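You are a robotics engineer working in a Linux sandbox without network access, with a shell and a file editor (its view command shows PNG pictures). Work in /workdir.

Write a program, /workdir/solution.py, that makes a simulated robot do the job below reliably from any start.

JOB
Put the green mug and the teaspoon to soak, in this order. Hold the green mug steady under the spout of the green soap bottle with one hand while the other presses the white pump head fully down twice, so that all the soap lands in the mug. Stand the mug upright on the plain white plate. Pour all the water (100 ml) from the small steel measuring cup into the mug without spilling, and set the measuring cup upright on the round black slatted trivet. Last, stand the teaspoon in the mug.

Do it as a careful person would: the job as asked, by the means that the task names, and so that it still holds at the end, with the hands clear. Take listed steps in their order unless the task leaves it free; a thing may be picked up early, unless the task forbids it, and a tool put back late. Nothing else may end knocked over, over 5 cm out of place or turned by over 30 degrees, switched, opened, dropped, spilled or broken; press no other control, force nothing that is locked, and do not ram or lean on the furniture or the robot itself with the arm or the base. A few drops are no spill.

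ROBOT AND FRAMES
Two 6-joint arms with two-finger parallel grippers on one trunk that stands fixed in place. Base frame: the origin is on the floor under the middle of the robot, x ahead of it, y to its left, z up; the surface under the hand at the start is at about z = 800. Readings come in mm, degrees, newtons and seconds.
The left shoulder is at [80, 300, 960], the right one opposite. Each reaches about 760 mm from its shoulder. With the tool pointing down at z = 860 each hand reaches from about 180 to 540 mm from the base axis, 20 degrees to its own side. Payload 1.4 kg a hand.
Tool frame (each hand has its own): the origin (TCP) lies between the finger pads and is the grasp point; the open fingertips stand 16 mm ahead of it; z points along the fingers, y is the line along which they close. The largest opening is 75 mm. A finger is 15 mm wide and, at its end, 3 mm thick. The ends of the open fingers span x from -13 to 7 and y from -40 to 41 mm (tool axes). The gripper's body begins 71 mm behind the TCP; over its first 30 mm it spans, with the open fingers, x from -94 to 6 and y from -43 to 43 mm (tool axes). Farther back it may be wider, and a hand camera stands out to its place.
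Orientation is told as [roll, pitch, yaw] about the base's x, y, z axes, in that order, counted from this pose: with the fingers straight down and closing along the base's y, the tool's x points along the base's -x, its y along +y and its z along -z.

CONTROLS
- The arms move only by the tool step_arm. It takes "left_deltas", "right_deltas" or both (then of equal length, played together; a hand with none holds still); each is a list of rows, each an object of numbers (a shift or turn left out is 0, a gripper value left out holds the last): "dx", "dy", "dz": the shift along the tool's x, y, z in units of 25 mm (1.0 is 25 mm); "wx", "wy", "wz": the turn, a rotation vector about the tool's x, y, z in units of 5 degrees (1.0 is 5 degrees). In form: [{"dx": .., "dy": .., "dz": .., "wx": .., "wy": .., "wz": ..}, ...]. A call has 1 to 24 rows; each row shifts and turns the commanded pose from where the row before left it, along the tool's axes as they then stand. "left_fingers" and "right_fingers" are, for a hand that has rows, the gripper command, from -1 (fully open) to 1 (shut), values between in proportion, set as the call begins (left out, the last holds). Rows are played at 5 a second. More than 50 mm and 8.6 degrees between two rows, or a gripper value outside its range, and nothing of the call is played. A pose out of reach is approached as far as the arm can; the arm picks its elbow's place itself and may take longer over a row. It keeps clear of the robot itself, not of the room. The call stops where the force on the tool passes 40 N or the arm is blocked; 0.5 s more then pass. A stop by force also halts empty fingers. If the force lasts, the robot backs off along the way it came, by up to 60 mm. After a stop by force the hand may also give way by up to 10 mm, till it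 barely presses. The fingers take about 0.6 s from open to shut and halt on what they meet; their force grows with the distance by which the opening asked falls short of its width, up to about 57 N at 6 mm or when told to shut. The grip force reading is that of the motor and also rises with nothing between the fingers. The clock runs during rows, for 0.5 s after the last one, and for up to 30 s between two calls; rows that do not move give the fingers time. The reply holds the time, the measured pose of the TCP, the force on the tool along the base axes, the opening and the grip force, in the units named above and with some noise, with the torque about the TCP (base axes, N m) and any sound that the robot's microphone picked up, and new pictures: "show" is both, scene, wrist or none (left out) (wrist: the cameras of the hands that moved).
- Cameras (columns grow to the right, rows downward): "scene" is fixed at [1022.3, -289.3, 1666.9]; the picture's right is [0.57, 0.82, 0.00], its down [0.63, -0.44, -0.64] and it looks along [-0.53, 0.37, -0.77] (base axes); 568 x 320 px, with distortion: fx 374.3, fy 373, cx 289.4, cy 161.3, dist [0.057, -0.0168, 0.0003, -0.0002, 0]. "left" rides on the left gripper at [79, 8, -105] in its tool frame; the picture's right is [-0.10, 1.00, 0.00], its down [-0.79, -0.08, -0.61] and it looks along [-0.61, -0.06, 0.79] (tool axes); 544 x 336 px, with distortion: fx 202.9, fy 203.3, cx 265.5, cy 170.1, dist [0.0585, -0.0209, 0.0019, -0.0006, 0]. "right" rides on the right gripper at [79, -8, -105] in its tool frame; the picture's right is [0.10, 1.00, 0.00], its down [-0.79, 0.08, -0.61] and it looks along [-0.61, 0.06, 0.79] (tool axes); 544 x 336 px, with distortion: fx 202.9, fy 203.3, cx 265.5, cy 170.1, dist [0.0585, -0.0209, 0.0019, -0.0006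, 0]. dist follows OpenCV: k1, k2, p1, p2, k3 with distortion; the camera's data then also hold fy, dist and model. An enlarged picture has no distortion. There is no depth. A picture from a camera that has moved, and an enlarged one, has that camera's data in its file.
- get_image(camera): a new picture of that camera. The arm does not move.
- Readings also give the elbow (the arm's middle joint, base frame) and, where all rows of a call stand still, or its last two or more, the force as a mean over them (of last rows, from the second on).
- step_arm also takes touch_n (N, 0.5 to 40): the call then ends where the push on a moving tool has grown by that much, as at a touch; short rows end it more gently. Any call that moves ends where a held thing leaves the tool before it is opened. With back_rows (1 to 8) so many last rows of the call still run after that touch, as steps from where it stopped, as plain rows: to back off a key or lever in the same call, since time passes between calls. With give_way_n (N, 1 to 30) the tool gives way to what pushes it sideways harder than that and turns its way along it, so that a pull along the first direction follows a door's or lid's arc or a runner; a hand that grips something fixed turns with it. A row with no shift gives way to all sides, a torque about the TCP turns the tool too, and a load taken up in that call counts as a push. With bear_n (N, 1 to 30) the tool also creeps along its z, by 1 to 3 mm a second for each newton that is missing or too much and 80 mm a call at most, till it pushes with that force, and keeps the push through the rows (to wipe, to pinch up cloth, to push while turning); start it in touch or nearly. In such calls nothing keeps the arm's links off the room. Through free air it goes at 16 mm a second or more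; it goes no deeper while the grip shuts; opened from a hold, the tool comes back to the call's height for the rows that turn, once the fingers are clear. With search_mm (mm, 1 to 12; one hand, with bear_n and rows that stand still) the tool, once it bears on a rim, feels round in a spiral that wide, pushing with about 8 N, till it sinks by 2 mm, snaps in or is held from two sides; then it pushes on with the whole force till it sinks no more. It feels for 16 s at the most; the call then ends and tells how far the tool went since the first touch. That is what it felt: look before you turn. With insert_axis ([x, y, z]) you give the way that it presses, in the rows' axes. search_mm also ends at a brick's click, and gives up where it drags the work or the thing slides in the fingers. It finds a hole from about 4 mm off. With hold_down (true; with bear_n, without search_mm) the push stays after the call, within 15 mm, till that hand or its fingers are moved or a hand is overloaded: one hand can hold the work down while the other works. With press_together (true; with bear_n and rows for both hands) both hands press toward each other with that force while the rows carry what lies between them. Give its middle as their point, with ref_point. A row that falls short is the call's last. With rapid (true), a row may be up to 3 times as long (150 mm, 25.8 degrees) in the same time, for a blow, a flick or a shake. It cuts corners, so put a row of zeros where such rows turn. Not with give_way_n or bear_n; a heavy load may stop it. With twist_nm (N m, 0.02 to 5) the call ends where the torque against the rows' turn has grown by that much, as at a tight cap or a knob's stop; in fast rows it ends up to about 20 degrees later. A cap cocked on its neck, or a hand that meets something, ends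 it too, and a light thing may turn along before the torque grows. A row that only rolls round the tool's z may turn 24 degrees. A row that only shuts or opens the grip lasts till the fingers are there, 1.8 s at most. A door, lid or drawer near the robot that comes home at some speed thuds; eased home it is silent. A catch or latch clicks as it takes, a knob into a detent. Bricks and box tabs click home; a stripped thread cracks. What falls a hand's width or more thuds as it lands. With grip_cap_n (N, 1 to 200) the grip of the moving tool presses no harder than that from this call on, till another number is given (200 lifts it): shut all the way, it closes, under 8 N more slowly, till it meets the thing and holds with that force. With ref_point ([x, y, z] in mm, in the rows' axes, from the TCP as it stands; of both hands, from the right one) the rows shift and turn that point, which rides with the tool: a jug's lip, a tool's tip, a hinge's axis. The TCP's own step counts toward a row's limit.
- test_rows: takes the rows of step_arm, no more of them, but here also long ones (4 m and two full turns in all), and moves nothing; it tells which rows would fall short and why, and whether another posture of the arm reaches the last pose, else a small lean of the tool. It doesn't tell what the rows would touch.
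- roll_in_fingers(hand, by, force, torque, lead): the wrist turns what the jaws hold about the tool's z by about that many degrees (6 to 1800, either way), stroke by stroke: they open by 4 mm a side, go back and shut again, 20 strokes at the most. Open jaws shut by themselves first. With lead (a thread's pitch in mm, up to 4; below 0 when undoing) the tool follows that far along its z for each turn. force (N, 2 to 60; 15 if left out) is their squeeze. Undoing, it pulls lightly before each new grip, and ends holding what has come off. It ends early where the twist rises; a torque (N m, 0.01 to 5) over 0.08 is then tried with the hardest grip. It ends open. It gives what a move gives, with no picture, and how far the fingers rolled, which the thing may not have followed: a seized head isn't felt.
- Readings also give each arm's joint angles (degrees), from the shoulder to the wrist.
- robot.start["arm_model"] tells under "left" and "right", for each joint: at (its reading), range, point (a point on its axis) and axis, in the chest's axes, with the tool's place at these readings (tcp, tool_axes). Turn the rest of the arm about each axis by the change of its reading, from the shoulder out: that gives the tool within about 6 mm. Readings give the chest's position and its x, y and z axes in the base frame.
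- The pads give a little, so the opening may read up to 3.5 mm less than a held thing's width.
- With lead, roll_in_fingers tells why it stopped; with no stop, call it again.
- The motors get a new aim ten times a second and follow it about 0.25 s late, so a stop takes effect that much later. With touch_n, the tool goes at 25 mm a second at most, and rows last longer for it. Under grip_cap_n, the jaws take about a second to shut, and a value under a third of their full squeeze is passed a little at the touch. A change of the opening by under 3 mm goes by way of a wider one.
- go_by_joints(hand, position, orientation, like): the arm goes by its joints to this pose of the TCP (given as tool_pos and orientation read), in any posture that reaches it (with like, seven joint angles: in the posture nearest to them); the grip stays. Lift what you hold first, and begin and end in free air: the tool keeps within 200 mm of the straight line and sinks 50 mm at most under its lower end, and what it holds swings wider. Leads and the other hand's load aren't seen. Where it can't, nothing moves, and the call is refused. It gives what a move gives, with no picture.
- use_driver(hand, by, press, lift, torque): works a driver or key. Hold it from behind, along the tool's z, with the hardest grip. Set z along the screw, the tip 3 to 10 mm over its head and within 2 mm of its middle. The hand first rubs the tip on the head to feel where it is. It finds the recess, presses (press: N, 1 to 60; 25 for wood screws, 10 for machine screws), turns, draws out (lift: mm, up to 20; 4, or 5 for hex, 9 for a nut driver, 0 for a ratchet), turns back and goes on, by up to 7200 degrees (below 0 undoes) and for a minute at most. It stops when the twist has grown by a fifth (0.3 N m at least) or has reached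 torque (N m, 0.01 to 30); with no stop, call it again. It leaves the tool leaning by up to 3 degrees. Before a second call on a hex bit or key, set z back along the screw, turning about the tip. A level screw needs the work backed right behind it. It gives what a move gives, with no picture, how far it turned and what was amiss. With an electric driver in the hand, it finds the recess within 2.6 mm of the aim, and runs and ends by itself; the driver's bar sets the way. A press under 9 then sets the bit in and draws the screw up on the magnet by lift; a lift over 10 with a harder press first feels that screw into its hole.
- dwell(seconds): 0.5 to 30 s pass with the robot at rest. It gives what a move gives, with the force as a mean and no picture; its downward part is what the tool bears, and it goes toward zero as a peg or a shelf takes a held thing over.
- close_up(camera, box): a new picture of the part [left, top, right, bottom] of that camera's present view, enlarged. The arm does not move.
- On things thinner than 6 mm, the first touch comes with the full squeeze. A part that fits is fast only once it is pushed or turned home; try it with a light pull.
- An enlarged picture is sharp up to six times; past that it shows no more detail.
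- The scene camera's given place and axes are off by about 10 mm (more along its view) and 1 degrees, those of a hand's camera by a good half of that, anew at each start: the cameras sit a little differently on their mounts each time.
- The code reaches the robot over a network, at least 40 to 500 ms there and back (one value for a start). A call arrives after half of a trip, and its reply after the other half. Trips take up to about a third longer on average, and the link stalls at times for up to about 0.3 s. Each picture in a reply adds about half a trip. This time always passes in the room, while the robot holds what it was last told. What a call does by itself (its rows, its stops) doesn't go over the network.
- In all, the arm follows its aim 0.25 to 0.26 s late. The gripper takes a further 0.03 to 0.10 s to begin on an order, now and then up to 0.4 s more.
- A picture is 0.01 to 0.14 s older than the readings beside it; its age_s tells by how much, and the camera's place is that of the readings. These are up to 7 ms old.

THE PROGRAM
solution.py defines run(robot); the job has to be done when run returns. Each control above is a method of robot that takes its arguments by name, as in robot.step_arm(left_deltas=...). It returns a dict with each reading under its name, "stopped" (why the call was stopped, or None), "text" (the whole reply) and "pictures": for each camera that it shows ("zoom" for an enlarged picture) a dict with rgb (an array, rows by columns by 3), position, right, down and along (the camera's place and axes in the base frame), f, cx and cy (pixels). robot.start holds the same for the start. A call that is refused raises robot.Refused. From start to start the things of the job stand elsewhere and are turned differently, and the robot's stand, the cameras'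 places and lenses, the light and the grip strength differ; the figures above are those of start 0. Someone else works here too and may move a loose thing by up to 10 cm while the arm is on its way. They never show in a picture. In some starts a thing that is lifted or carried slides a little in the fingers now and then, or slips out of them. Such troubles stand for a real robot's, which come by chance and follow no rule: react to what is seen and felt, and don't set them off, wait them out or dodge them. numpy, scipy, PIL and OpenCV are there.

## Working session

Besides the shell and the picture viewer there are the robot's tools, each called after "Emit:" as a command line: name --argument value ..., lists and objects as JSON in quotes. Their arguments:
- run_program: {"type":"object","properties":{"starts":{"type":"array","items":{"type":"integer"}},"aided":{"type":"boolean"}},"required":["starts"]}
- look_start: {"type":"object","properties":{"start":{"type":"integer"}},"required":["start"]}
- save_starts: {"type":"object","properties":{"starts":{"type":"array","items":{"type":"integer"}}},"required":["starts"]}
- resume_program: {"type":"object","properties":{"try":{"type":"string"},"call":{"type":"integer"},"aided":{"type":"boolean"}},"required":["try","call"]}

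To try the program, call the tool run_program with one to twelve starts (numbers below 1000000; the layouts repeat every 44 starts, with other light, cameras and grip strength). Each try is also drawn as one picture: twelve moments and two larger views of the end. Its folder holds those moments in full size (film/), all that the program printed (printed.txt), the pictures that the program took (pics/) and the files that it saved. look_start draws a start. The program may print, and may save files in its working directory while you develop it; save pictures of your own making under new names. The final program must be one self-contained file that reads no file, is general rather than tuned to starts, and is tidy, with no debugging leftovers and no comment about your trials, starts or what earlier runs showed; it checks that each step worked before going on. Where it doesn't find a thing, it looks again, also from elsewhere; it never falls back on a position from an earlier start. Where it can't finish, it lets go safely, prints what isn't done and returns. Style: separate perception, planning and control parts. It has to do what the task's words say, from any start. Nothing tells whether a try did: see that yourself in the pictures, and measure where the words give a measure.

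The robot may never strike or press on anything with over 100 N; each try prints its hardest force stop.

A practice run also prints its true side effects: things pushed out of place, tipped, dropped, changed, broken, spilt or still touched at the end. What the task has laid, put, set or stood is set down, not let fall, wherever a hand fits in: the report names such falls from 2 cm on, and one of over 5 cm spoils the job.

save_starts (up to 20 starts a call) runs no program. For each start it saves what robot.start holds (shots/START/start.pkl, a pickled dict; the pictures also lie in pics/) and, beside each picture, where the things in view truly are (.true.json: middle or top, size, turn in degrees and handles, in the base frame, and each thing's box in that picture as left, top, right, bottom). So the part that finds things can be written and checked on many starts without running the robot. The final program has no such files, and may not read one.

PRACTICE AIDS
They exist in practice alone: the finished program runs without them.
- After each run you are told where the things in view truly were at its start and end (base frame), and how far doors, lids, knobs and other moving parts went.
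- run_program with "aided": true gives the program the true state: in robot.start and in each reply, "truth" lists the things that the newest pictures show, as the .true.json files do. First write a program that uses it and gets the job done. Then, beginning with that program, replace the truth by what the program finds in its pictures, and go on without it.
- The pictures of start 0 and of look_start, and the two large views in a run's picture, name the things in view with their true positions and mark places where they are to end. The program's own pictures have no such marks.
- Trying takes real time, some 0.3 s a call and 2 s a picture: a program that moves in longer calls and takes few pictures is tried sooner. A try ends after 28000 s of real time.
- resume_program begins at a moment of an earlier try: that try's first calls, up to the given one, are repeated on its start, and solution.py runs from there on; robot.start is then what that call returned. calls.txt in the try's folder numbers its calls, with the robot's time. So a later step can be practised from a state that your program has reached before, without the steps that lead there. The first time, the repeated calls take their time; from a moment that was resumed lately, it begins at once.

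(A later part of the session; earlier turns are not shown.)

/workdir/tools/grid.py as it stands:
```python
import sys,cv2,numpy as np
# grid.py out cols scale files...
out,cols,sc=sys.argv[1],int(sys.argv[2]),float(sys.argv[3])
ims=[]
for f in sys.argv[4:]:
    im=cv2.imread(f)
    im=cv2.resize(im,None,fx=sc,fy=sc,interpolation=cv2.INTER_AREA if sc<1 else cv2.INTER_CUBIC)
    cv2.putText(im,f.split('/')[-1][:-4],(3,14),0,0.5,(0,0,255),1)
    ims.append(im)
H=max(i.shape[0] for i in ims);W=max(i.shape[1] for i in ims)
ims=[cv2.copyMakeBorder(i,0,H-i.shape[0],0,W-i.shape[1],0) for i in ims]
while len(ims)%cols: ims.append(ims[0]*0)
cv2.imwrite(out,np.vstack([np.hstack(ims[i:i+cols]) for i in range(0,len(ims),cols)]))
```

View /workdir/runs/064_start248/film.png

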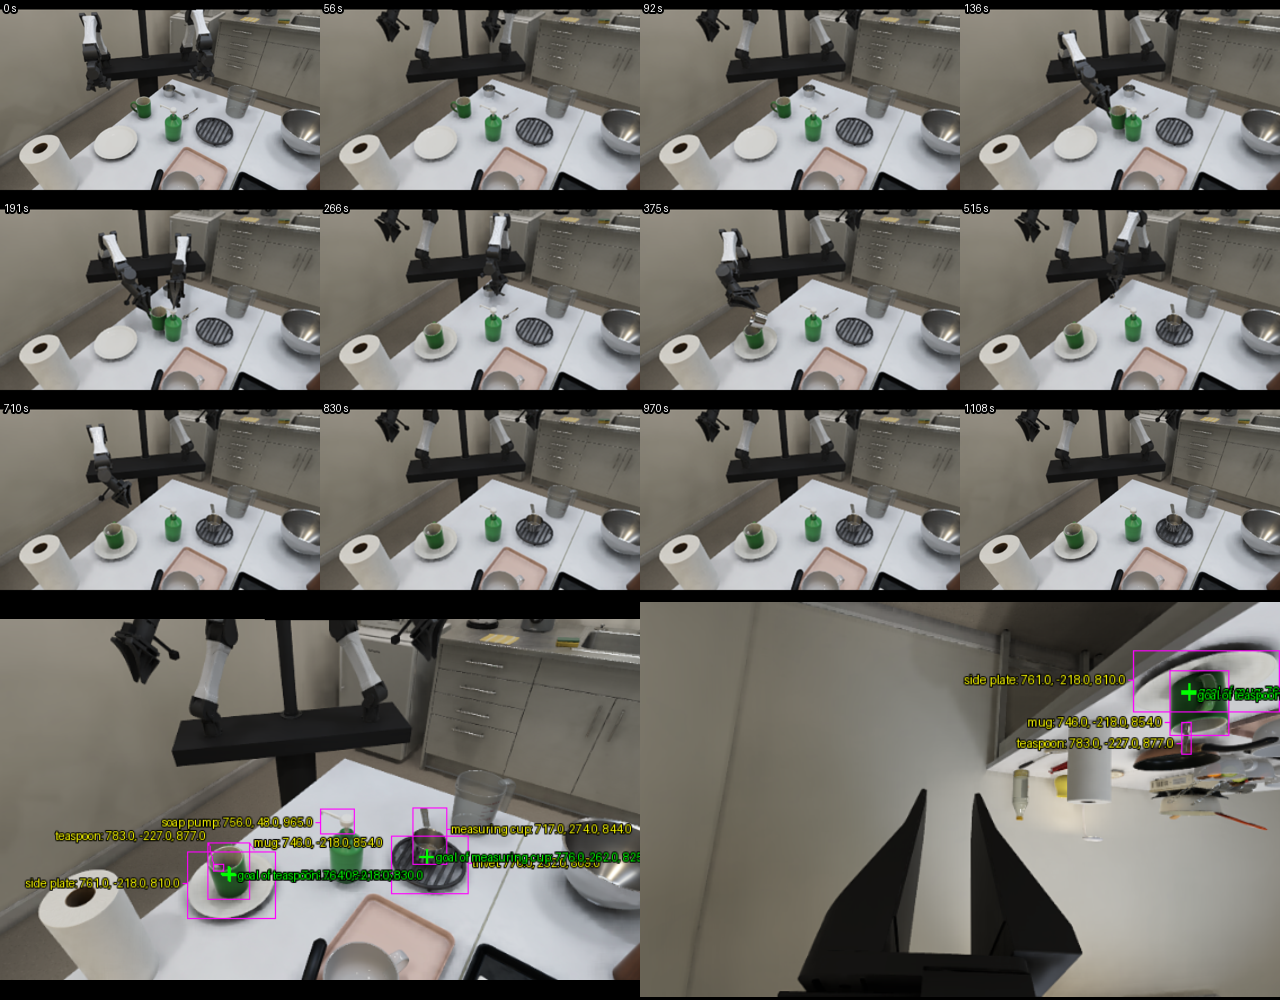

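```bash
cd /workdir && ls runs/064_start248/pics/16[5-9]_*.png runs/064_start248/pics/17[09]_*.png runs/064_start248/pics/18[0-2]_*.png; python3 tools/grid.py view/a.png 3 0.85 runs/064_start248/pics/16[6-9]_*.png runs/064_start248/pics/179_*.png runs/064_start248/pics/18[0-2]_*.png runs/064_start248/pics/19[2-5]_*.png; cat src/b_perception.py | sed -n 1,330p
```

```text
runs/064_start248/pics/166_left.png
runs/064_start248/pics/167_zoom.png
from a_models import *  # dev-only

# ======================================================================================
# PERCEPTION: outlines of the things, matched to pictures and fused in one belief
# ======================================================================================

# A mark is a point of a thing with what a picture should show there. Its columns: point (3),
# tangent (3), radius of the tube whose outline it lies on (signed), cue, weight.
EDGE, GREEN, NOT_GREEN, DARK, PLAIN, BUSY = range(6)


def marks(points, count, radius=0.0, cue=EDGE, weight=1.0):
    """Marks along a line; with a radius, along both outlines of a tube round it."""
    cuts = spaced(points, 2 * count + 1)
    tangents = np.diff(cuts[::2], axis=0)
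    rows = np.c_[cuts[1::2], tangents / length(tangents)[:, None]]
    return np.vstack([np.c_[rows, np.tile([offset, cue, weight], (count, 1))] for offset in {radius, -radius}])


def upright(bottom, top):
    return [(0, 0, bottom), (0, 0, top)]


def both_sides(points, count, **options):
    return [marks(np.asarray(points) * [1, sign, 1], count, **options) for sign in (1, -1)]


CUP_HANDLE_SIDE = np.array([(43, 7.3, 50.4), (85, 8.3, 50.4), (114, 9.8, 50.2), (122, 7.6, 50.3), (125.5, 2, 50.3)])
SPOON_BOWL_SIDE = np.array([(-23, 0, 9), (-21, 5.4, 9), (-14, 11, 8.5), (-4, 14, 8.4), (5, 14.6, 8.3), (13, 13, 8.4), (21.5, 6, 8.7)])

# For each thing: the marks that look alike from every side, and those that tell how it is turned.
MARKS = {
    "mug": ([marks(arc(37.4, 94.6), 28), marks(arc(37, 1.7), 20, weight=0.7), marks(upright(8, 90), 7, 38.4),
             *[marks(arc(35.5, z), 12, cue=GREEN) for z in (20, 47, 75)], marks(arc(18, 95), 6, cue=NOT_GREEN, weight=2)],
            [marks(MUG_HANDLE, 10, 5.7), marks(MUG_HANDLE[1:-1], 8, cue=GREEN, weight=1.5)]),
    "cup": ([marks(arc(38.8, 52), 32), marks(upright(8, 48), 3, 36.8, weight=0.4), marks(arc(36.4, 0.5), 16, weight=0.3),
             marks(arc(20, 52), 6, cue=NOT_GREEN), marks(upright(15, 35), 3, 55, PLAIN, 0.4)],
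            both_sides(CUP_HANDLE_SIDE, 10)),
    "spoon": ([marks(arc(6, 8), 5, cue=BUSY), marks(arc(42, 0), 8, cue=PLAIN, weight=0.5)],
              [*both_sides(SPOON_BOWL_SIDE, 10), marks(SPOON_HANDLE[:4], 6, 1.7), marks(SPOON_HANDLE[3:], 6, 2.9),
               marks(SPOON_HANDLE[1:], 5, 17, PLAIN, 0.5), marks([(130, -9, 3), (130, 9, 3)], 2, cue=PLAIN)]),
    "bottle": ([marks(upright(8, 96), 8, 39.3), marks(arc(38.4, 1), 20, weight=0.7), marks(arc(39.2, 100.5), 16, weight=0.3),
                marks(upright(120, 131), 2, 15.5), marks(arc(15, 175.5), 10, weight=0.5),
                *[marks(arc(r, z), 8, cue=GREEN) for r, z in ((36.5, 17), (36.5, 90), (24, 109), (10, 124))],
                marks(arc(7, 176), 4, cue=NOT_GREEN)],
               [marks([(17, 0, 167.8), (72, 0, 167.8)], 7, 3.0, weight=0.8), marks([(20, 0, 168), (70, 0, 168)], 4, cue=NOT_GREEN),
                *[marks(arc(40, z, -50, 50), 5, weight=0.7) for z in (29.5, 80)],
                *both_sides([(24.6, 31.5, 33), (24.6, 31.5, 75)], 3, weight=0.7),
                *[marks(arc(39, z, -42, 42), 5, cue=NOT_GREEN) for z in (40, 68)], marks(arc(36.5, 54, 70, 290), 12, cue=GREEN)]),
    "plate": ([marks(arc(99.4, 19.2), 48), marks(arc(68, 19), 12, cue=PLAIN), marks(arc(30, 19), 5, cue=PLAIN)], []),
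    "trivet": ([marks(arc(90.3, 16), 48), marks(arc(85, 18), 24, cue=DARK), marks(arc(25, 17), 8, cue=NOT_GREEN)], []),
    "roll": ([marks(arc(55.6, 230), 24), marks(arc(20, 229.5), 12), marks(upright(10, 225), 10, 55.5), marks(arc(55.7, 0), 16),
              marks(upright(40, 150), 5, 25, PLAIN)], []),
    "jug": ([marks(arc(60, 145), 28), marks(upright(10, 70), 4, 52), marks(upright(70, 135), 4, 56.5),
             marks(arc(50, 1), 20), marks(arc(30, 100), 6, cue=NOT_GREEN)], []),
}
# A hand's camera sees the held cup from the side, where its foot and wall tell more than its rim.
HELD_MARKS = {"cup": [marks(arc(36.4, 0.5, -80, 80), 12), marks(upright(4, 44), 4, 36.8, weight=0.7), marks([(39, -6, 43), (39, 6, 43)], 3)]}
CORES = {"mug": (35.0, 4.0, 92.0), "cup": (35.0, 4.0, 49.0), "bottle": (36.0, 4.0, 97.0)}


@dataclass
class Outline:
    marks: np.ndarray
    core: tuple = None

    @classmethod
    def of(cls, name, body=True, turned=True, on_table=True, held=False):
        rows = np.vstack(MARKS[name][0] * body + MARKS[name][1] * turned + HELD_MARKS.get(name, []) * held).astype(np.float32)
        return cls(rows if on_table else rows[rows[:, 7] != PLAIN], CORES.get(name))

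    @classmethod
    def of_fingers(cls, opening):
        outer = np.array([(6, 3.1, 12), (6, 5, 0), (6, 8.4, -15), (6, 14.9, -30), (6, 21.2, -45), (6, 24.2, -54)])
        inner = np.array([(-7, 0.2, 14), (-20, 0.7, 2), (-35, 1.8, -14), (-48, 2.6, -29)])
        apart = [0, opening / 2.0, 0]
        return cls(np.vstack(both_sides(outer + apart, 12) + both_sides(inner + apart, 9)).astype(np.float32))

    def behind_core(self, points, rays):
        """Which points the thing's own body hides."""
        if self.core is None:
            return np.zeros(points.shape[:-1], bool)
        radius, bottom, top = self.core
        x, y, z = np.moveaxis(points, -1, 0)
        dx, dy, dz = np.moveaxis(rays, -1, 0)
        a, b = dx * dx + dy * dy + 1e-6, x * dx + y * dy
        root = np.sqrt(np.maximum(b * b - a * (x * x + y * y - radius ** 2), 0.0))
        dz = np.where(dz == 0, 1e-6, dz)
        low, high = (bottom - z) / dz, (top - z) / dz
        enter = np.maximum(np.maximum((-b - root) / a, np.minimum(low, high)), 0.0)
        return enter < np.minimum((-b + root) / a, np.maximum(low, high))


def camera_pose(picture):
    pose = shift(picture["position"])
    axes = np.stack([picture[axis] for axis in ("right", "down", "along")], -1)
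    pose[:3, :3] = Rotation.from_matrix(axes).as_matrix()
    return pose


def pinhole(picture, f, centre, size):
    """The picture as a plain pinhole camera would have taken it, and where it has content."""
    lens = np.array([[picture["f"], 0, picture["cx"]], [0, picture.get("fy", picture["f"]), picture["cy"]], [0, 0, 1]])
    plain = np.array([[f, 0, centre[0]], [0, f, centre[1]], [0, 0, 1]])
    u, v = cv2.initUndistortRectifyMap(lens, np.asarray(picture.get("dist", np.zeros(5))), None, plain, size, cv2.CV_32FC1)
    height, width = picture["rgb"].shape[:2]
    inset = np.minimum(np.minimum(u, width - 1 - u), np.minimum(v, height - 1 - v))
    return cv2.remap(picture["rgb"], u, v, cv2.INTER_LINEAR, borderMode=cv2.BORDER_REPLICATE), np.maximum(inset, 0.0)


def ramp(values, low, high):
    return np.clip((values - low) / (high - low), 0.0, 1.0)


class View:
    """Pictures from one place, joined and turned into maps of the cues."""

    def __init__(self, camera, pictures):
        self.camera, self.f = camera, float(pictures[0]["f"])
        corners = np.array([(np.array([(0, 0), p["rgb"].shape[1::-1]]) - (p["cx"], p["cy"])) * self.f / p["f"] for p in pictures])
        self.centre = -corners[:, 0].min(0)
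        self.size = tuple(int(n) for n in corners[:, 1].max(0) + self.centre)
        total, share = np.zeros(self.size[::-1] + (3,), np.float32), np.zeros(self.size[::-1], np.float32)
        for picture in pictures:
            rgb, inset = pinhole(picture, self.f, self.centre, self.size)
            total += rgb * (inset + 1e-4)[..., None]
            share += inset + 1e-4
        self.rgb = (total / share[..., None]).astype(np.uint8)
        self.blank = share < 2.5
        self.cover = np.where(self.blank, 0, np.inf).astype(np.float32)
        self._find_cues()

    def _find_cues(self):
        smooth = cv2.GaussianBlur(self.rgb.astype(np.float32), (0, 0), 0.9)
        gx, gy = (cv2.Sobel(smooth, cv2.CV_32F, *order, scale=0.125) for order in ((1, 0), (0, 1)))
        power, doubled = cv2.cartToPolar((gx * gx - gy * gy).mean(-1), 2.0 * (gx * gy).mean(-1))
        slope = np.sqrt(power)
        grain = float(np.clip(np.percentile(slope[::3, ::3], 35), 0.35, 1.2))
        dx, dy = (np.int16(50.0 * part) for part in cv2.polarToCart(slope, doubled / 2.0))
        ridge = cv2.Canny(dx, dy, 90.0 * grain, 140.0 * grain, L2gradient=True) > 0
        strength = (ridge * slope / (slope + 4.0 * grain)).astype(np.float32)
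        self._edges, self._blurred = cv2.merge(cv2.polarToCart(strength, doubled)), (None, None)

        sample = smooth[::3, ::3].reshape(-1, 3) + 6.0
        cast = np.median(sample[sample.sum(1) >= np.percentile(sample.sum(1), 80)], axis=0)
        red, green, blue = cv2.split((smooth + 6.0) * (cast.mean() / cast))
        bright, dim = np.maximum(np.maximum(red, green), blue), np.minimum(np.minimum(red, green), blue)
        white = np.percentile(bright[::3, ::3], 92)
        greenness = ramp(1.0 - np.maximum(red, blue) / green, 0.08, 0.22)
        calm = 1.0 - ramp(cv2.blur(slope, (3, 3)), 2.0 + 2.0 * grain, 5.0 + 3.0 * grain)
        plain = calm * ramp(bright / white, 0.33, 0.48) * ramp(dim / bright, 0.7, 0.78)
        cues = [np.ones_like(red), greenness, 1.0 - greenness, 1.0 - ramp(bright / white, 0.6, 0.8), plain, 1.0 - calm]
        self.cues = np.stack([np.uint8(255.0 * cue) for cue in cues], -1)

    def edges(self, blur):
        """Thin edges as vectors of twice their normal's angle, spread over some pixels."""
        blur = 1.5 ** round(np.log(blur) / np.log(1.5))
        if self._blurred[0] != blur:
            self._blurred = blur, cv2.GaussianBlur(self._edges, (0, 0), blur) * np.float32(2.5 * blur)
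        return self._blurred[1]

    def pixels(self, points):
        """Pixels of points that are given in the camera's frame."""
        return points[..., :2] * (self.f / np.maximum(points[..., 2:], 10.0)) + self.centre.astype(points.dtype)

    def cells(self, pixels):
        u, v = (np.clip(pixels[..., i] + 0.5, 0, self.size[i] - 1).astype(np.int32) for i in (0, 1))
        return v, u

    def hide(self, parts):
        """Note the convex parts (in the camera's frame) that may stand before a thing."""
        self.cover.fill(np.inf)
        rim = direction(np.arange(0.0, 360.0, 45.0))
        for part in sorted(parts, key=lambda part: -part[:, 2].mean()):
            part = part[part[:, 2] > 15.0]
            if len(part):
                points = (part[:, None, :3] + (part[:, None, 3:] + 2.0) * rim).reshape(-1, 3)
                hull = cv2.convexHull(np.int32(np.clip(self.pixels(points), -5000, 5000)))
                cv2.fillConvexPoly(self.cover, hull, float(part[:, 2].mean()))
        self.cover[self.blank] = 0.0

    def project(self, outline, poses):
        """Pixels, normals and depths of the marks, and how well each faces the camera: an edge that points at it counts little."""
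        poses = poses.astype(np.float32) if len(poses) > 10 else poses
        points, tangents, radii = outline.marks[:, :3], outline.marks[:, 3:6], outline.marks[:, 6:7]
        rays = inverse(poses)[:, None, :3, 3] - points
        across = np.cross(tangents, rays)
        distance = np.sqrt((across * across).sum(-1, keepdims=True)) + 1e-6
        across /= distance
        sine = np.clip(radii / distance, -0.9, 0.9)
        normals = np.sqrt(1.0 - sine * sine) * across + sine * np.cross(across, tangents)
        points = points + radii * normals
        rotations = np.swapaxes(poses[:, :3, :3], 1, 2)
        inside = points @ rotations + poses[:, None, :3, 3]
        normals = (normals @ rotations)[..., :2]
        normals /= np.sqrt((normals * normals).sum(-1, keepdims=True)) + 1e-9
        broadside = np.maximum(ramp(distance[..., 0] / np.sqrt((rays * rays).sum(-1)), 0.0, 0.5), outline.marks[:, 7] != EDGE)
        return self.pixels(inside), normals, inside[..., 2], broadside * ~outline.behind_core(points, rays)

    def strength(self, cells, normals, blur):
        """How strong an edge with these normals lies at these cells; negative for one that crosses."""
        field, (x, y) = self.edges(blur)[cells], np.moveaxis(normals, -1, 0)
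        return np.clip(field[..., 0] * (x * x - y * y) + field[..., 1] * 2.0 * x * y, -0.5, 0.8)

    def judge(self, outline, poses, blur):
        """For each pose: how well what is seen of the thing fits (about 0 to 1), and how much is seen."""
        cue, weights = outline.marks[:, 7].astype(int), outline.marks[:, 8]
        fits, shares = [], []
        for chunk in np.array_split(poses, 1 + len(poses) * len(cue) // 100000):
            pixels, normals, depths, facing = self.project(outline, chunk)
            cells = self.cells(pixels)
            seen = weights * facing * ((self.cover[cells] > np.maximum(depths, 0.0)) & (depths > 20.0))
            edge, colour = seen * (cue == EDGE), seen * (cue != EDGE)
            fit = (edge * self.strength(cells, normals, blur)).sum(1) / (0.8 * edge.sum(1) + 1.0)
            fits.append(fit - (colour * (1.0 - self.cues[cells + (cue,)] / np.float32(255))).sum(1) / (colour.sum(1) + 1.0))
            shares.append(seen.sum(1) / np.maximum((weights * facing).sum(1), 0.6 * weights.sum()))
        return np.concatenate(fits), np.concatenate(shares)


def evidence(fit, share):
    return share * (fit - 0.15)


@dataclass
class Match:
    """A thing's pose in one view, as a twist from the expected one."""
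    step: np.ndarray
    information: np.ndarray
    fit: float
    share: float
    surprise: float


def normal_motion(view, outline, pose, step):
    """The marks at a pose, and how far each moves across its edge for each part of a twist."""
    pixels, normals, depths, facing = view.project(outline, pose @ twist(step + np.vstack([np.zeros(6), 0.01 * np.eye(6)])))
    seen = (facing[0] > 0.0) & (view.cover[view.cells(pixels[0])] > np.maximum(depths[0], 0.0)) & (depths[0] > 20.0)
    seen &= outline.marks[:, 7] == EDGE
    jacobian = ((pixels[1:] - pixels[0]) * normals[0]).sum(-1).T / 0.01
    return pixels[0][seen], normals[0][seen], depths[0][seen], (outline.marks[:, 8] * facing[0])[seen], jacobian[seen]


def refine(view, outline, pose, prior, step):
    """Pull the outline onto the nearest edges."""
    offsets, information = np.arange(-8.0, 8.5, 0.5), np.zeros((6, 6))
    for width in (3.0, 2.5, 2.0, 1.6, 1.4, 1.4):
        pixels, normals, depths, weights, jacobian = normal_motion(view, outline, pose, step)
        cells = view.cells(pixels[:, None] + offsets[:, None] * normals[:, None])
        pull = np.maximum(view.strength(cells, normals[:, None], 0.7), 0.0) ** 2 * np.exp(-0.5 * (offsets / width) ** 2)
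        total = pull.sum(1) + 1e-9
        variance = (0.7 ** 2 + (0.7 * view.f / depths) ** 2) * max(1.0, len(pixels) / 16.0)
        weighted = jacobian.T * (weights * total / (total + 0.3) / variance)
        information = weighted @ jacobian
        step = step + np.linalg.solve(information + prior, weighted @ (pull @ offsets / total) - prior @ step)
    fit, share = view.judge(outline, (pose @ twist(step))[None], 1.5)
    return Match(step, information, float(fit[0]), float(share[0]), float(step @ prior @ step))


def match(view, outline, pose, spread, rng):
    """The best fit among the poses that a covariance round the expected one allows."""
    root, prior = np.linalg.cholesky(spread), np.linalg.inv(spread)
    jacobian = normal_motion(view, outline, pose, np.zeros(6))[-1]
    doubt = np.sqrt(((jacobian @ root) ** 2).sum(1).mean()) if len(jacobian) else 0.0
    best, scale = np.zeros((1, 6)), 1.3
    while doubt * scale > 1.2:
        count = int(np.clip(60.0 * doubt * scale, 150, 1500))
        tries = np.vstack([best, best[np.arange(count) % len(best)] + scale * rng.standard_normal((count, 6))])
        merit = evidence(*view.judge(outline, pose @ twist(tries @ root.T), np.clip(doubt * scale / 3.5, 1.5, 6.0)))
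        best, scale = tries[np.argsort(0.006 * (tries ** 2).sum(1) - merit)[:20]], 0.5 * scale
    found = [refine(view, outline, pose, prior, step) for step in np.vstack([np.zeros(6), best[:3] @ root.T])[:1 + 3 * (len(best) > 1)]]
    return max(found, key=lambda m: evidence(m.fit, m.share) - 0.006 * m.surprise)


class Belief:
    """A Kalman filter over the errors of cameras and arms and over the poses of the things.

    Each block of the state has six numbers. A thing's block is a twist from its anchor, which lies
    in the base frame or, while the thing is held, in the tool frame of its holder.
    """

    ARM_DOUBT = {"offset": [0.7, 0.7, 0.7, 3.5, 1.5, 1.5], "base": [15, 8, 10, 0.2, 0.2, 0.2],
                 "mount": [4.5, 4.5, 4.5, 0.5, 0.5, 0.5], "slack": [0.12, 0.15, 0.15, 0.25, 0.25, 0.25]}
    MATCH_FLOOR = np.diag(np.square([0.6, 0.6, 0.6, 0.6, 0.6, 1.0]))

    def __init__(self, start):
        doubts = {"scene": [10, 10, 16, 1, 1, 1], **{name: np.ones(6) for name in SOLIDS},
                  **{(side, part): doubt for side in SIDES for part, doubt in self.ARM_DOUBT.items()}}
        self.block = {key: slice(6 * i, 6 * i + 6) for i, key in enumerate(doubts)}
        self.state = np.zeros(6 * len(doubts))
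        self.spread = np.diag(np.square(np.concatenate(list(doubts.values()))))
        self.anchor, self.holder, self.last_stood = {}, {}, {}
        self.scene = camera_pose(start["pictures"]["scene"])
        self.joints = {side: read_joints(start, side) for side in SIDES}
        self.opening = {side: start[side + "_gripper_width"] for side in SIDES}
        self.mount = {}
        for side in SIDES:
            read = forward(self.joints[side], side)
            self.mount[side] = inverse(read) @ camera_pose(start["pictures"][side])
            self.tell(lambda x: self.tool(side, x)[..., :3, 3] - read[:3, 3], [6.0, 6.0, 6.0])

    def _part(self, key, x):
        return (self.state if x is None else x)[..., self.block[key]]

    def model_joints(self, side, x=None):
        """The angles at which the links truly stand."""
        return self.joints[side] + self._part((side, "offset"), x) + self._part((side, "slack"), x)

    def base(self, side, x=None):
        return shift(arm_root(side)) @ twist(self._part((side, "base"), x)) @ shift(-arm_root(side))

    def tool(self, side, x=None):
        return self.base(side, x) @ forward(self.model_joints(side, x), side)

    def camera(self, camera, x=None):
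        if camera == "scene":
            return self.scene @ twist(self._part("scene", x))
        return self.tool(camera, x) @ self.mount[camera] @ twist(self._part((camera, "mount"), x))

    def local(self, name, x=None):
        """A thing's pose in its holder's tool frame, or in the base frame if it has no holder."""
        return self.anchor[name] @ twist(self._part(name, x))

    def pose(self, name, x=None):
        return self.tool(self.holder[name], x) @ self.local(name, x) if name in self.holder else self.local(name, x)

    def obstacles(self):
        """The solids of the things and their poses; one that is lost may still be where it last stood."""
        return self.last_stood | {name: (SOLIDS[name], self.pose(name)) for name in self.anchor}

    def parts(self, without=()):ls: cannot access 'runs/064_start248/pics/17[09]_*.png': No such file or directory
ls: cannot access 'runs/064_start248/pics/18[0-2]_*.png': No such file or directory
[ WARN:0@0.035] global loadsave.cpp:275 findDecoder imread_('runs/064_start248/pics/179_*.png'): can't open/read file: check file path/integrity
Traceback (most recent call last):
  File "/workdir/tools/grid.py", line 7, in <module>
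    im=cv2.resize(im,None,fx=sc,fy=sc,interpolation=cv2.INTER_AREA if sc<1 else cv2.INTER_CUBIC)
cv2.error: OpenCV(4.12.0) /io/opencv/modules/imgproc/src/resize.cpp:4208: error: (-215:Assertion failed) !ssize.empty() in function 'resize'
```

View /workdir/view/a.png

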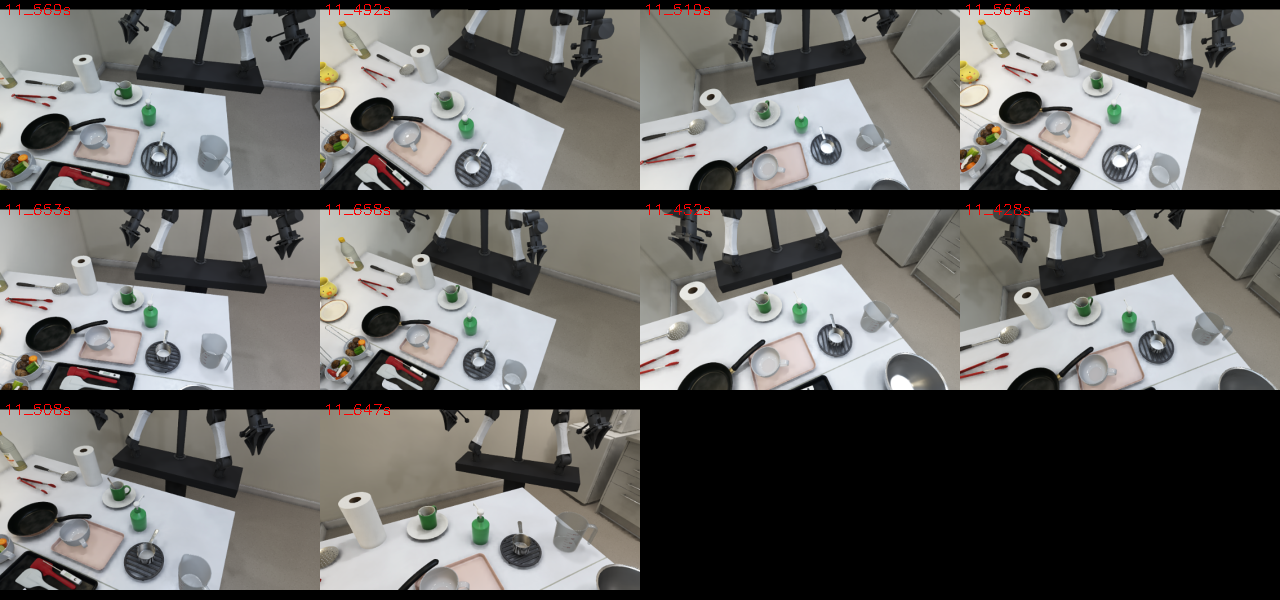

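```bash
cd /workdir && ls runs/064_start248/pics/*.png | sed 's/.*\///' | tail -130 | tr '\n' ' '; sed -n 470,715p src/b_perception.py
```

```text
654_zoom.png 656_right.png 657_zoom.png 663_right.png 664_zoom.png 673_right.png 674_zoom.png 676_right.png 677_zoom.png 685_right.png 686_zoom.png 709_zoom.png 713_right.png 717_right.png 721_right.png 726_zoom.png 727_zoom.png 728_zoom.png 729_zoom.png 730_zoom.png 731_zoom.png 732_zoom.png 733_zoom.png 734_zoom.png 738_right.png 742_right.png 749_left.png 755_right.png 758_zoom.png 759_zoom.png 760_zoom.png 761_zoom.png 762_zoom.png 763_zoom.png 764_zoom.png 765_zoom.png 766_zoom.png 770_left.png 777_right.png 781_right.png 785_right.png 789_right.png 795_right.png 801_left.png 806_left.png 812_left.png 815_zoom.png 816_zoom.png 817_zoom.png 818_zoom.png 819_zoom.png 820_zoom.png 821_zoom.png 822_zoom.png 823_zoom.png 827_right.png 833_left.png 839_left.png 846_left.png 849_zoom.png 850_zoom.png 851_zoom.png 852_zoom.png 853_zoom.png 854_zoom.png 855_zoom.png 856_zoom.png 857_zoom.png 861_left.png 867_left.png 871_left.png 879_left.png 882_zoom.png 883_zoom.png 885_zoom.png 886_zoom.png 887_zoom.png 888_zoom.png 889_zoom.png 890_zoom.png 891_zoom.png 895_right.png 901_left.png 905_left.png 909_left.png 912_zoom.png 913_zoom.png 914_zoom.png 915_zoom.png 916_zoom.png 917_zoom.png 918_zoom.png 919_zoom.png 920_zoom.png 924_left.png 931_right.png 935_right.png 941_left.png 947_right.png 950_zoom.png 951_zoom.png 952_zoom.png 953_zoom.png 954_zoom.png 955_zoom.png 956_zoom.png 957_zoom.png 958_zoom.png 963_right.png 966_zoom.png 967_zoom.png 968_zoom.png 969_zoom.png 970_zoom.png 971_zoom.png 972_zoom.png 973_zoom.png 974_zoom.png 978_left.png 981_zoom.png 982_zoom.png 983_zoom.png 984_zoom.png 985_zoom.png 986_zoom.png 987_zoom.png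 988_zoom.png 989_zoom.png 993_right.png 997_right.png         index = np.int32((points[..., :2] - self.CORNER) / self.STEP + 0.5)
        return tuple(np.clip(index[..., i], 0, self.inside.shape[i] - 1) for i in (0, 1))

    def spots(self, near=None, within=np.inf):
        return self.GRID[self.inside & (True if near is None else length(self.GRID - near[:2]) < within)]

    def room(self, points):
        """How far these points lie from the table's edge and from unknown things."""
        return self._room[self._cells(points)]

    def clutter_distance(self, points):
        return np.hypot(self._clutter[self._cells(points)], np.maximum(points[..., 2] - TABLE_Z - self.CLUTTER_HEIGHT, 0.0))


class Sight:
    """Takes pictures, finds the things in them and keeps the belief up to date."""

    ORDER = ("bottle", "trivet", "plate", "mug", "roll", "jug", "cup", "spoon")
    FIT = {"mug": 0.45, "cup": 0.42, "spoon": 0.38, "bottle": 0.42, "plate": 0.25, "trivet": 0.55, "roll": 0.33, "jug": 0.33}
    FIRST_FIT = {"mug": 0.5, "cup": 0.55, "spoon": 0.6, "bottle": 0.45, "plate": 0.45, "trivet": 0.7, "roll": 0.55, "jug": 0.62}
    SLID_FIT = {"mug": 0.52, "cup": 0.55, "spoon": 0.62}
    WORK_RADIUS, PICKING_REACH, TOO_NEAR = 530.0, 740.0, 115.0
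    DETAIL = {"mug": 0.45, "cup": 0.45, "spoon": 0.62, "bottle": 0.42}
    YAWS = np.arange(0.0, 360.0, 4.0)
    GRAZING = np.tan(np.radians(24.0))

    def __init__(self, robot, belief):
        self.robot, self.belief = robot, belief
        self.table, self.rng = Table(), np.random.default_rng(0)
        self.turn_votes, self.decoys, self.glimpses = {}, {name: [] for name in SOLIDS}, {name: [] for name in SOLIDS}

    def rest(self, seconds):
        self.belief.read(self.robot.dwell(seconds=seconds))

    def hand_view(self, side):
        self.rest(0.5)
        return View(side, [self.robot.get_image(camera=side)["pictures"][side]])

    def _zoom(self, centre, part):
        """An enlarged part of the scene camera's picture."""
        size = np.array(self.robot.start["pictures"]["scene"]["rgb"].shape[1::-1])
        corner = np.clip(np.asarray(centre) - part / 2.0, 0.0, 1.0 - part)
        box = [int(round(n)) for n in np.r_[corner * size, (corner + part) * size]]
        return self.robot.close_up(camera="scene", box=box)["pictures"]["zoom"]

    def overview(self):
        return View("scene", [self._zoom((u, v), 0.4) for u in (0.2, 0.5, 0.8) for v in (0.2, 0.5, 0.8)])

    def scene_view(self, point, reach):
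        """The scene camera's view of what lies within some reach of a point."""
        picture, inside = self.robot.start["pictures"]["scene"], carry(inverse(self.belief.camera("scene")), point)
        size, scale = np.array(picture["rgb"].shape[1::-1]), picture["f"] / inside[2]
        centre = (inside[:2] * scale + (picture["cx"], picture["cy"])) / size
        return View("scene", [self._zoom(centre, float(np.clip(2.0 * reach * scale / size[1], 0.2, 0.5)))])

    def _match(self, view, outline, function):
        pose, jacobian = self.belief.linearise(function)
        spread = jacobian @ self.belief.spread @ jacobian.T + 1e-6 * np.eye(6)
        return match(view, outline, pose, spread, self.rng), jacobian

    def _hide(self, view, without=()):
        eye = inverse(self.belief.camera(view.camera))
        view.hide([move_beads(eye, part) for part in self.belief.parts(without)])
        return eye

    def _hide_others(self, view, name):
        return self._hide(view, (name, "plate", "trivet"))

    def _outline(self, name):
        held = name in self.belief.holder
        return Outline.of(name, turned=name not in self.turn_votes, on_table=not held and on_table(self.belief.pose(name)), held=held)

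    def _match_thing(self, view, name):
        self._hide_others(view, name)
        return self._match(view, self._outline(name), lambda x: inverse(self.belief.camera(view.camera, x)) @ self.belief.pose(name, x))

    def see_fingers(self, view):
        """Learn how a hand's camera sits on its mount from the fingers in its picture."""
        belief, side = self.belief, view.camera
        view.hide([])
        found, jacobian = self._match(view, Outline.of_fingers(belief.opening[side]),
                                      lambda x: inverse(belief.camera(side, x)) @ belief.tool(side, x))
        if found.fit > 0.6:
            belief.absorb(jacobian, found)
        return found.fit > 0.6

    def see(self, view, name, shifted=None, fits=FIT):
        """Look for a thing where it is believed to be: True, False, or None if the view can't tell.

        With shifted, it may lie off by about that much.
        """
        if shifted is not None:
            spread = self.belief.spread.copy()
            self.belief.shake(name, shifted)
            verdict = self.see(view, name, fits=fits)
            self.belief.spread = self.belief.spread if verdict else spread
            return verdict
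        belief = self.belief
        expected = self._hide_others(view, name) @ belief.pose(name)
        detail = view.f / max(expected[2, 3], 1.0) / self.DETAIL.get(name, 0.35)
        if view.judge(self._outline(name), expected[None], 1.5)[1][0] < 0.25 or detail < 0.7:
            return None
        found, jacobian = self._match_thing(view, name)
        self.last = found  # dev-only
        if found.share < (0.3 if name in belief.holder else 0.4):
            return None
        if found.fit < fits[name] or found.surprise > 25.0:
            gone = found.fit < 0.6 * self.FIT[name] or found.surprise > 25.0
            return False if gone and detail > 1.0 and found.share > 0.6 and expected[2, 3] > self.TOO_NEAR else None
        belief.absorb(jacobian, found)
        if name in self.turn_votes:
            self._vote_on_turn(view, name)
        return True

    def _vote_on_turn(self, view, name):
        """Add up over views where a thing's handle or spout points, till one way stands out."""
        belief = self.belief
        poses = inverse(belief.camera(view.camera)) @ belief.pose(name) @ turn("z", self.YAWS)
        blur = np.clip(1.5 * view.f / poses[0, 2, 3], 1.5, 3.0)
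        votes = self.turn_votes[name] = self.turn_votes[name] + evidence(*view.judge(Outline.of(name, body=False), poses, blur))
        best = self.YAWS[votes.argmax()]
        if votes.max() > max(votes[np.abs(wrap(self.YAWS - best)) > 25.0].max(), 0.0) + 0.3:
            del self.turn_votes[name]
            belief.define(name, lambda x: belief.local(name, x) @ turn("z", best), [0, 0, 0, 0, 0, 4.0])
            self.see(view, name)

    def track(self, view, name, steady=False):
        """Like see, but follow a thing that has slid in the fingers or been moved on the table, unless it is steady."""
        belief = self.belief
        if steady:
            return self.see(view, name) or None
        if name in belief.holder:
            return (self.see(view, name, [1.5, 0.5, 1.5, 1.0, 2.0, 1.0])
                    or self.see(view, name, [7.0, 1.5, 7.0, 3.0, 10.0, 3.0], self.SLID_FIT))
        place, turns = belief.pose(name)[:3, 3], bool(MARKS[name][1])
        verdict = self.see(view, name, [0.6, 0.6, 0.0, 0.0, 0.0, 0.6 * turns])
        if verdict or self._grazing(view, place):
            return verdict or None
        if self.see(view, name, [6.0, 6.0, 1.0, 0.5, 0.5, 6.0 * turns], self.FIRST_FIT | self.SLID_FIT):
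            return True
        spots = self.table.spots(place, 135.0)
        return None if verdict is None else self.find(view, name, spots[~self._grazing(view, spots)])

    def _grazing(self, view, places):
        """Whether a view meets the table at too flat an angle at these places."""
        eye = self.belief.camera(view.camera)[:3, 3]
        return eye[2] - TABLE_Z < self.GRAZING * length(places[..., :2] - eye[:2])

    def track_all(self, view, names=ORDER, steady=()):
        return {name: self.track(view, name, name in steady) for name in self.ORDER if name in names and name in self.belief.anchor}

    def choose_hold(self, views, name, poses, doubt, favours=0.0):
        """Take the one among these poses in the tool's frame that a held thing shows, with some favour for likely ones."""
        belief, merits = self.belief, []
        for pose in poses:
            belief.hold(name, belief.holder[name], pose, doubt)
            found = [self._match_thing(view, name)[0] for view in views]
            merits.append(sum(evidence(one.fit, one.share) - 0.006 * one.surprise for one in found))
        self.results = merits  # dev-only
        belief.hold(name, belief.holder[name], poses[np.argmax(np.add(merits, favours))], doubt)
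        for view in views:
            self.see(view, name)

    def spoon_stands(self, view):
        """How surely, from 0 to 1, the spoon's handle shows over the rim of the mug."""
        mug = self._hide(view, ("mug", "plate")) @ self.belief.pose("mug")
        outline = Outline(marks([(0, 0, -22), (0, 0, 38)], 14, 2.6).astype(np.float32), None)
        around, skew, lean = (grid.ravel() for grid in np.mgrid[:360:3.0, -30:31:15.0, 14:39:6.0])
        poses = mug @ turn("z", around) @ shift([MUG_RADIUS - 6.0, 0.0, MUG_HEIGHT]) @ turn("z", skew) @ turn("y", lean)
        spread = np.diag(np.square([1.5, 1.5, 0.1, 3.0, 3.0, 0.1]))
        best = poses[peaks(poses[:, :3, 3], evidence(*view.judge(outline, poses, 1.5)), 5.0, 6)]
        found = max((match(view, outline, pose, spread, self.rng) for pose in best), key=lambda one: evidence(one.fit, one.share))
        self.last, self.best = found, best  # dev-only
        return ramp(found.fit, 0.45, 0.75) * (found.share > 0.7)

    def _ground(self, points):
        """How high over the table a thing would rest at these places."""
        heights = np.zeros(points.shape[:-1])
        for name in PROFILES.keys() & self.belief.anchor.keys():
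            heights = np.maximum(heights, np.interp(length((points - self.belief.pose(name)[:3, 3])[..., :2]), *PROFILES[name], right=0.0))
        return heights

    def _resting(self, name, spots, yaws):
        poses = standing(spots[..., 0], spots[..., 1], yaws).reshape(-1, 4, 4)
        if name in CARRIED:
            near, far = (self._ground(carry(poses, [along, 0.0, 0.0])) for along in (0.0, 110.0 * (name == "spoon")))
            poses = poses @ shift(np.outer(near, UP)) @ turn("y", np.degrees(np.arctan2(near - far, 110.0)))
        return poses

    def _candidates(self, view, name, spots):
        """The best poses among these spots: first by the round body alone, then in every turn."""
        eye = self._hide_others(view, name)
        poses = eye @ self._resting(name, spots, 0.0)
        blur = np.clip(3.0 * view.f / np.median(length(poses[:, :3, 3])), 1.5, 5.0)
        fit, share = view.judge(Outline.of(name, turned=False), poses, blur)
        merit = np.where(share > 0.3, np.sqrt(share) * (fit + 0.5), -9.0)
        spots = spots[peaks(spots, merit, *((6.0, 250) if name == "spoon" else (15.0, 20)))]
        poses = self._resting(name, spots[:, None], self.YAWS if MARKS[name][1] else np.zeros(1))
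        merit = evidence(*view.judge(Outline.of(name), eye @ poses, blur))
        poses = poses[peaks(carry(poses, [60.0, 0, 0]), merit, 15.0, 6)]
        spread = np.diag(np.square([4.0, 4.0, 4.0, 1.0, 1.0, 3.0]))
        return [(pose, match(view, Outline.of(name), eye @ pose, spread, self.rng)) for pose in poses]

    def find(self, view, name, spots):
        """Search these spots for a thing; if it is there, the belief has it from now on."""
        belief = self.belief
        for other in set(belief.anchor) - set(belief.holder) - {name}:
            stacked = {name, other} & set(CARRIED) and {name, other} & set(PROFILES)
            if SOLIDS[other].drums and not stacked:
                room = SOLIDS[other].drums[0][0] + (SOLIDS[name].drums[0][0] if SOLIDS[name].drums else 15.0)
                spots = spots[length(spots - belief.pose(other)[:2, 3]) > room - 12.0]
        if not len(spots):
            return False
        pose, found = max(self._candidates(view, name, spots), key=lambda pair: evidence(pair[1].fit, pair[1].share))
        self.last = self.first = found  # dev-only
        if found.fit < self.FIRST_FIT[name] or found.share < 0.4:
            if found.fit > 0.7 * self.FIRST_FIT[name] and found.share > 0.3:
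                self.glimpses[name].append((found.fit, pose[:3, 3]))
            return False
        rocking = 1.0 + 8.0 * (name == "spoon" and not on_table(pose))
        belief.place(name, pose @ twist(found.step * [1, 1, 0, 0, 0, 1]),
                     [25.0, 25.0, 0.3 * rocking, 0.3 * rocking, 0.3 * rocking, 8.0 if name == "spoon" else 0.1])
        if name in CORES:
            self.turn_votes[name] = np.zeros(len(self.YAWS))
        self.see(view, name)
        return True

    def likely_spots(self, name):
        """The things of the job stand round the bottle; where a look-alike was found, the thing is not."""
        if name == "roll":
            return self.table.GRID[self.table.IN_REACH]
        known = "bottle" in self.belief.anchor
        spots = self.table.spots(self.belief.pose("bottle")[:3, 3], self.WORK_RADIUS) if known else self.table.spots()
        for decoy in self.decoys[name]:
            spots = spots[length(spots - decoy[:2]) > 45.0]
        return spots[shoulder_distance(spots) < self.PICKING_REACH] if name in CARRIED else spots

    def find_missing(self, view, names):
        """Search a view for those of the things that are not known yet."""
        for name in self.ORDER:
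            if name in names and name not in self.belief.anchor:
                self.find(view, name, self.likely_spots(name))

    def map_table(self, view):
        things = [move_beads(self.belief.pose(name), SOLIDS[name].filled()) for name in CARRIED if name in self.belief.anchor]
        self.table.survey(view, self._hide(view), np.vstack(things + [np.zeros((0, 4))]))
```

```bash
cd /workdir && cmp solution.py exp/final_059.py && echo same && wc -l solution.py && ls runs/064_start257 runs/064_start248 | head -40 && cat runs/064_start257/printed.txt | tail -20 && cat runs/064_start248/printed.txt | tail -20
```

```text
same
2515 solution.py
runs/064_start248:
calls.txt
film
film.png
pics
printed.txt
solution.py

runs/064_start257:
calls.txt
film
film.png
pics
printed.txt
solution.py
water in the mug: the left arm was stopped: stopped in row 12 (left hand): the held thing left the tool; the commanded pose is now the measured one
All steps done.
In doubt: the cup fell with the water in it, so some may have been spilt
teaspoon in the mug: the spoon has been moved
teaspoon in the mug: the spoon is not seen in the mug
teaspoon in the mug: no hand gets at the spoon
teaspoon in the mug: the spoon is gone from its place
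teaspoon in the mug: the spoon is gone from its place
teaspoon in the mug: the spoon is gone from its place
teaspoon in the mug: the spoon is gone from its place
teaspoon in the mug: the spoon is gone from its place
teaspoon in the mug: no hand gets at the spoon
Giving up: no hand gets at the spoon
Not done: teaspoon in the mug
```

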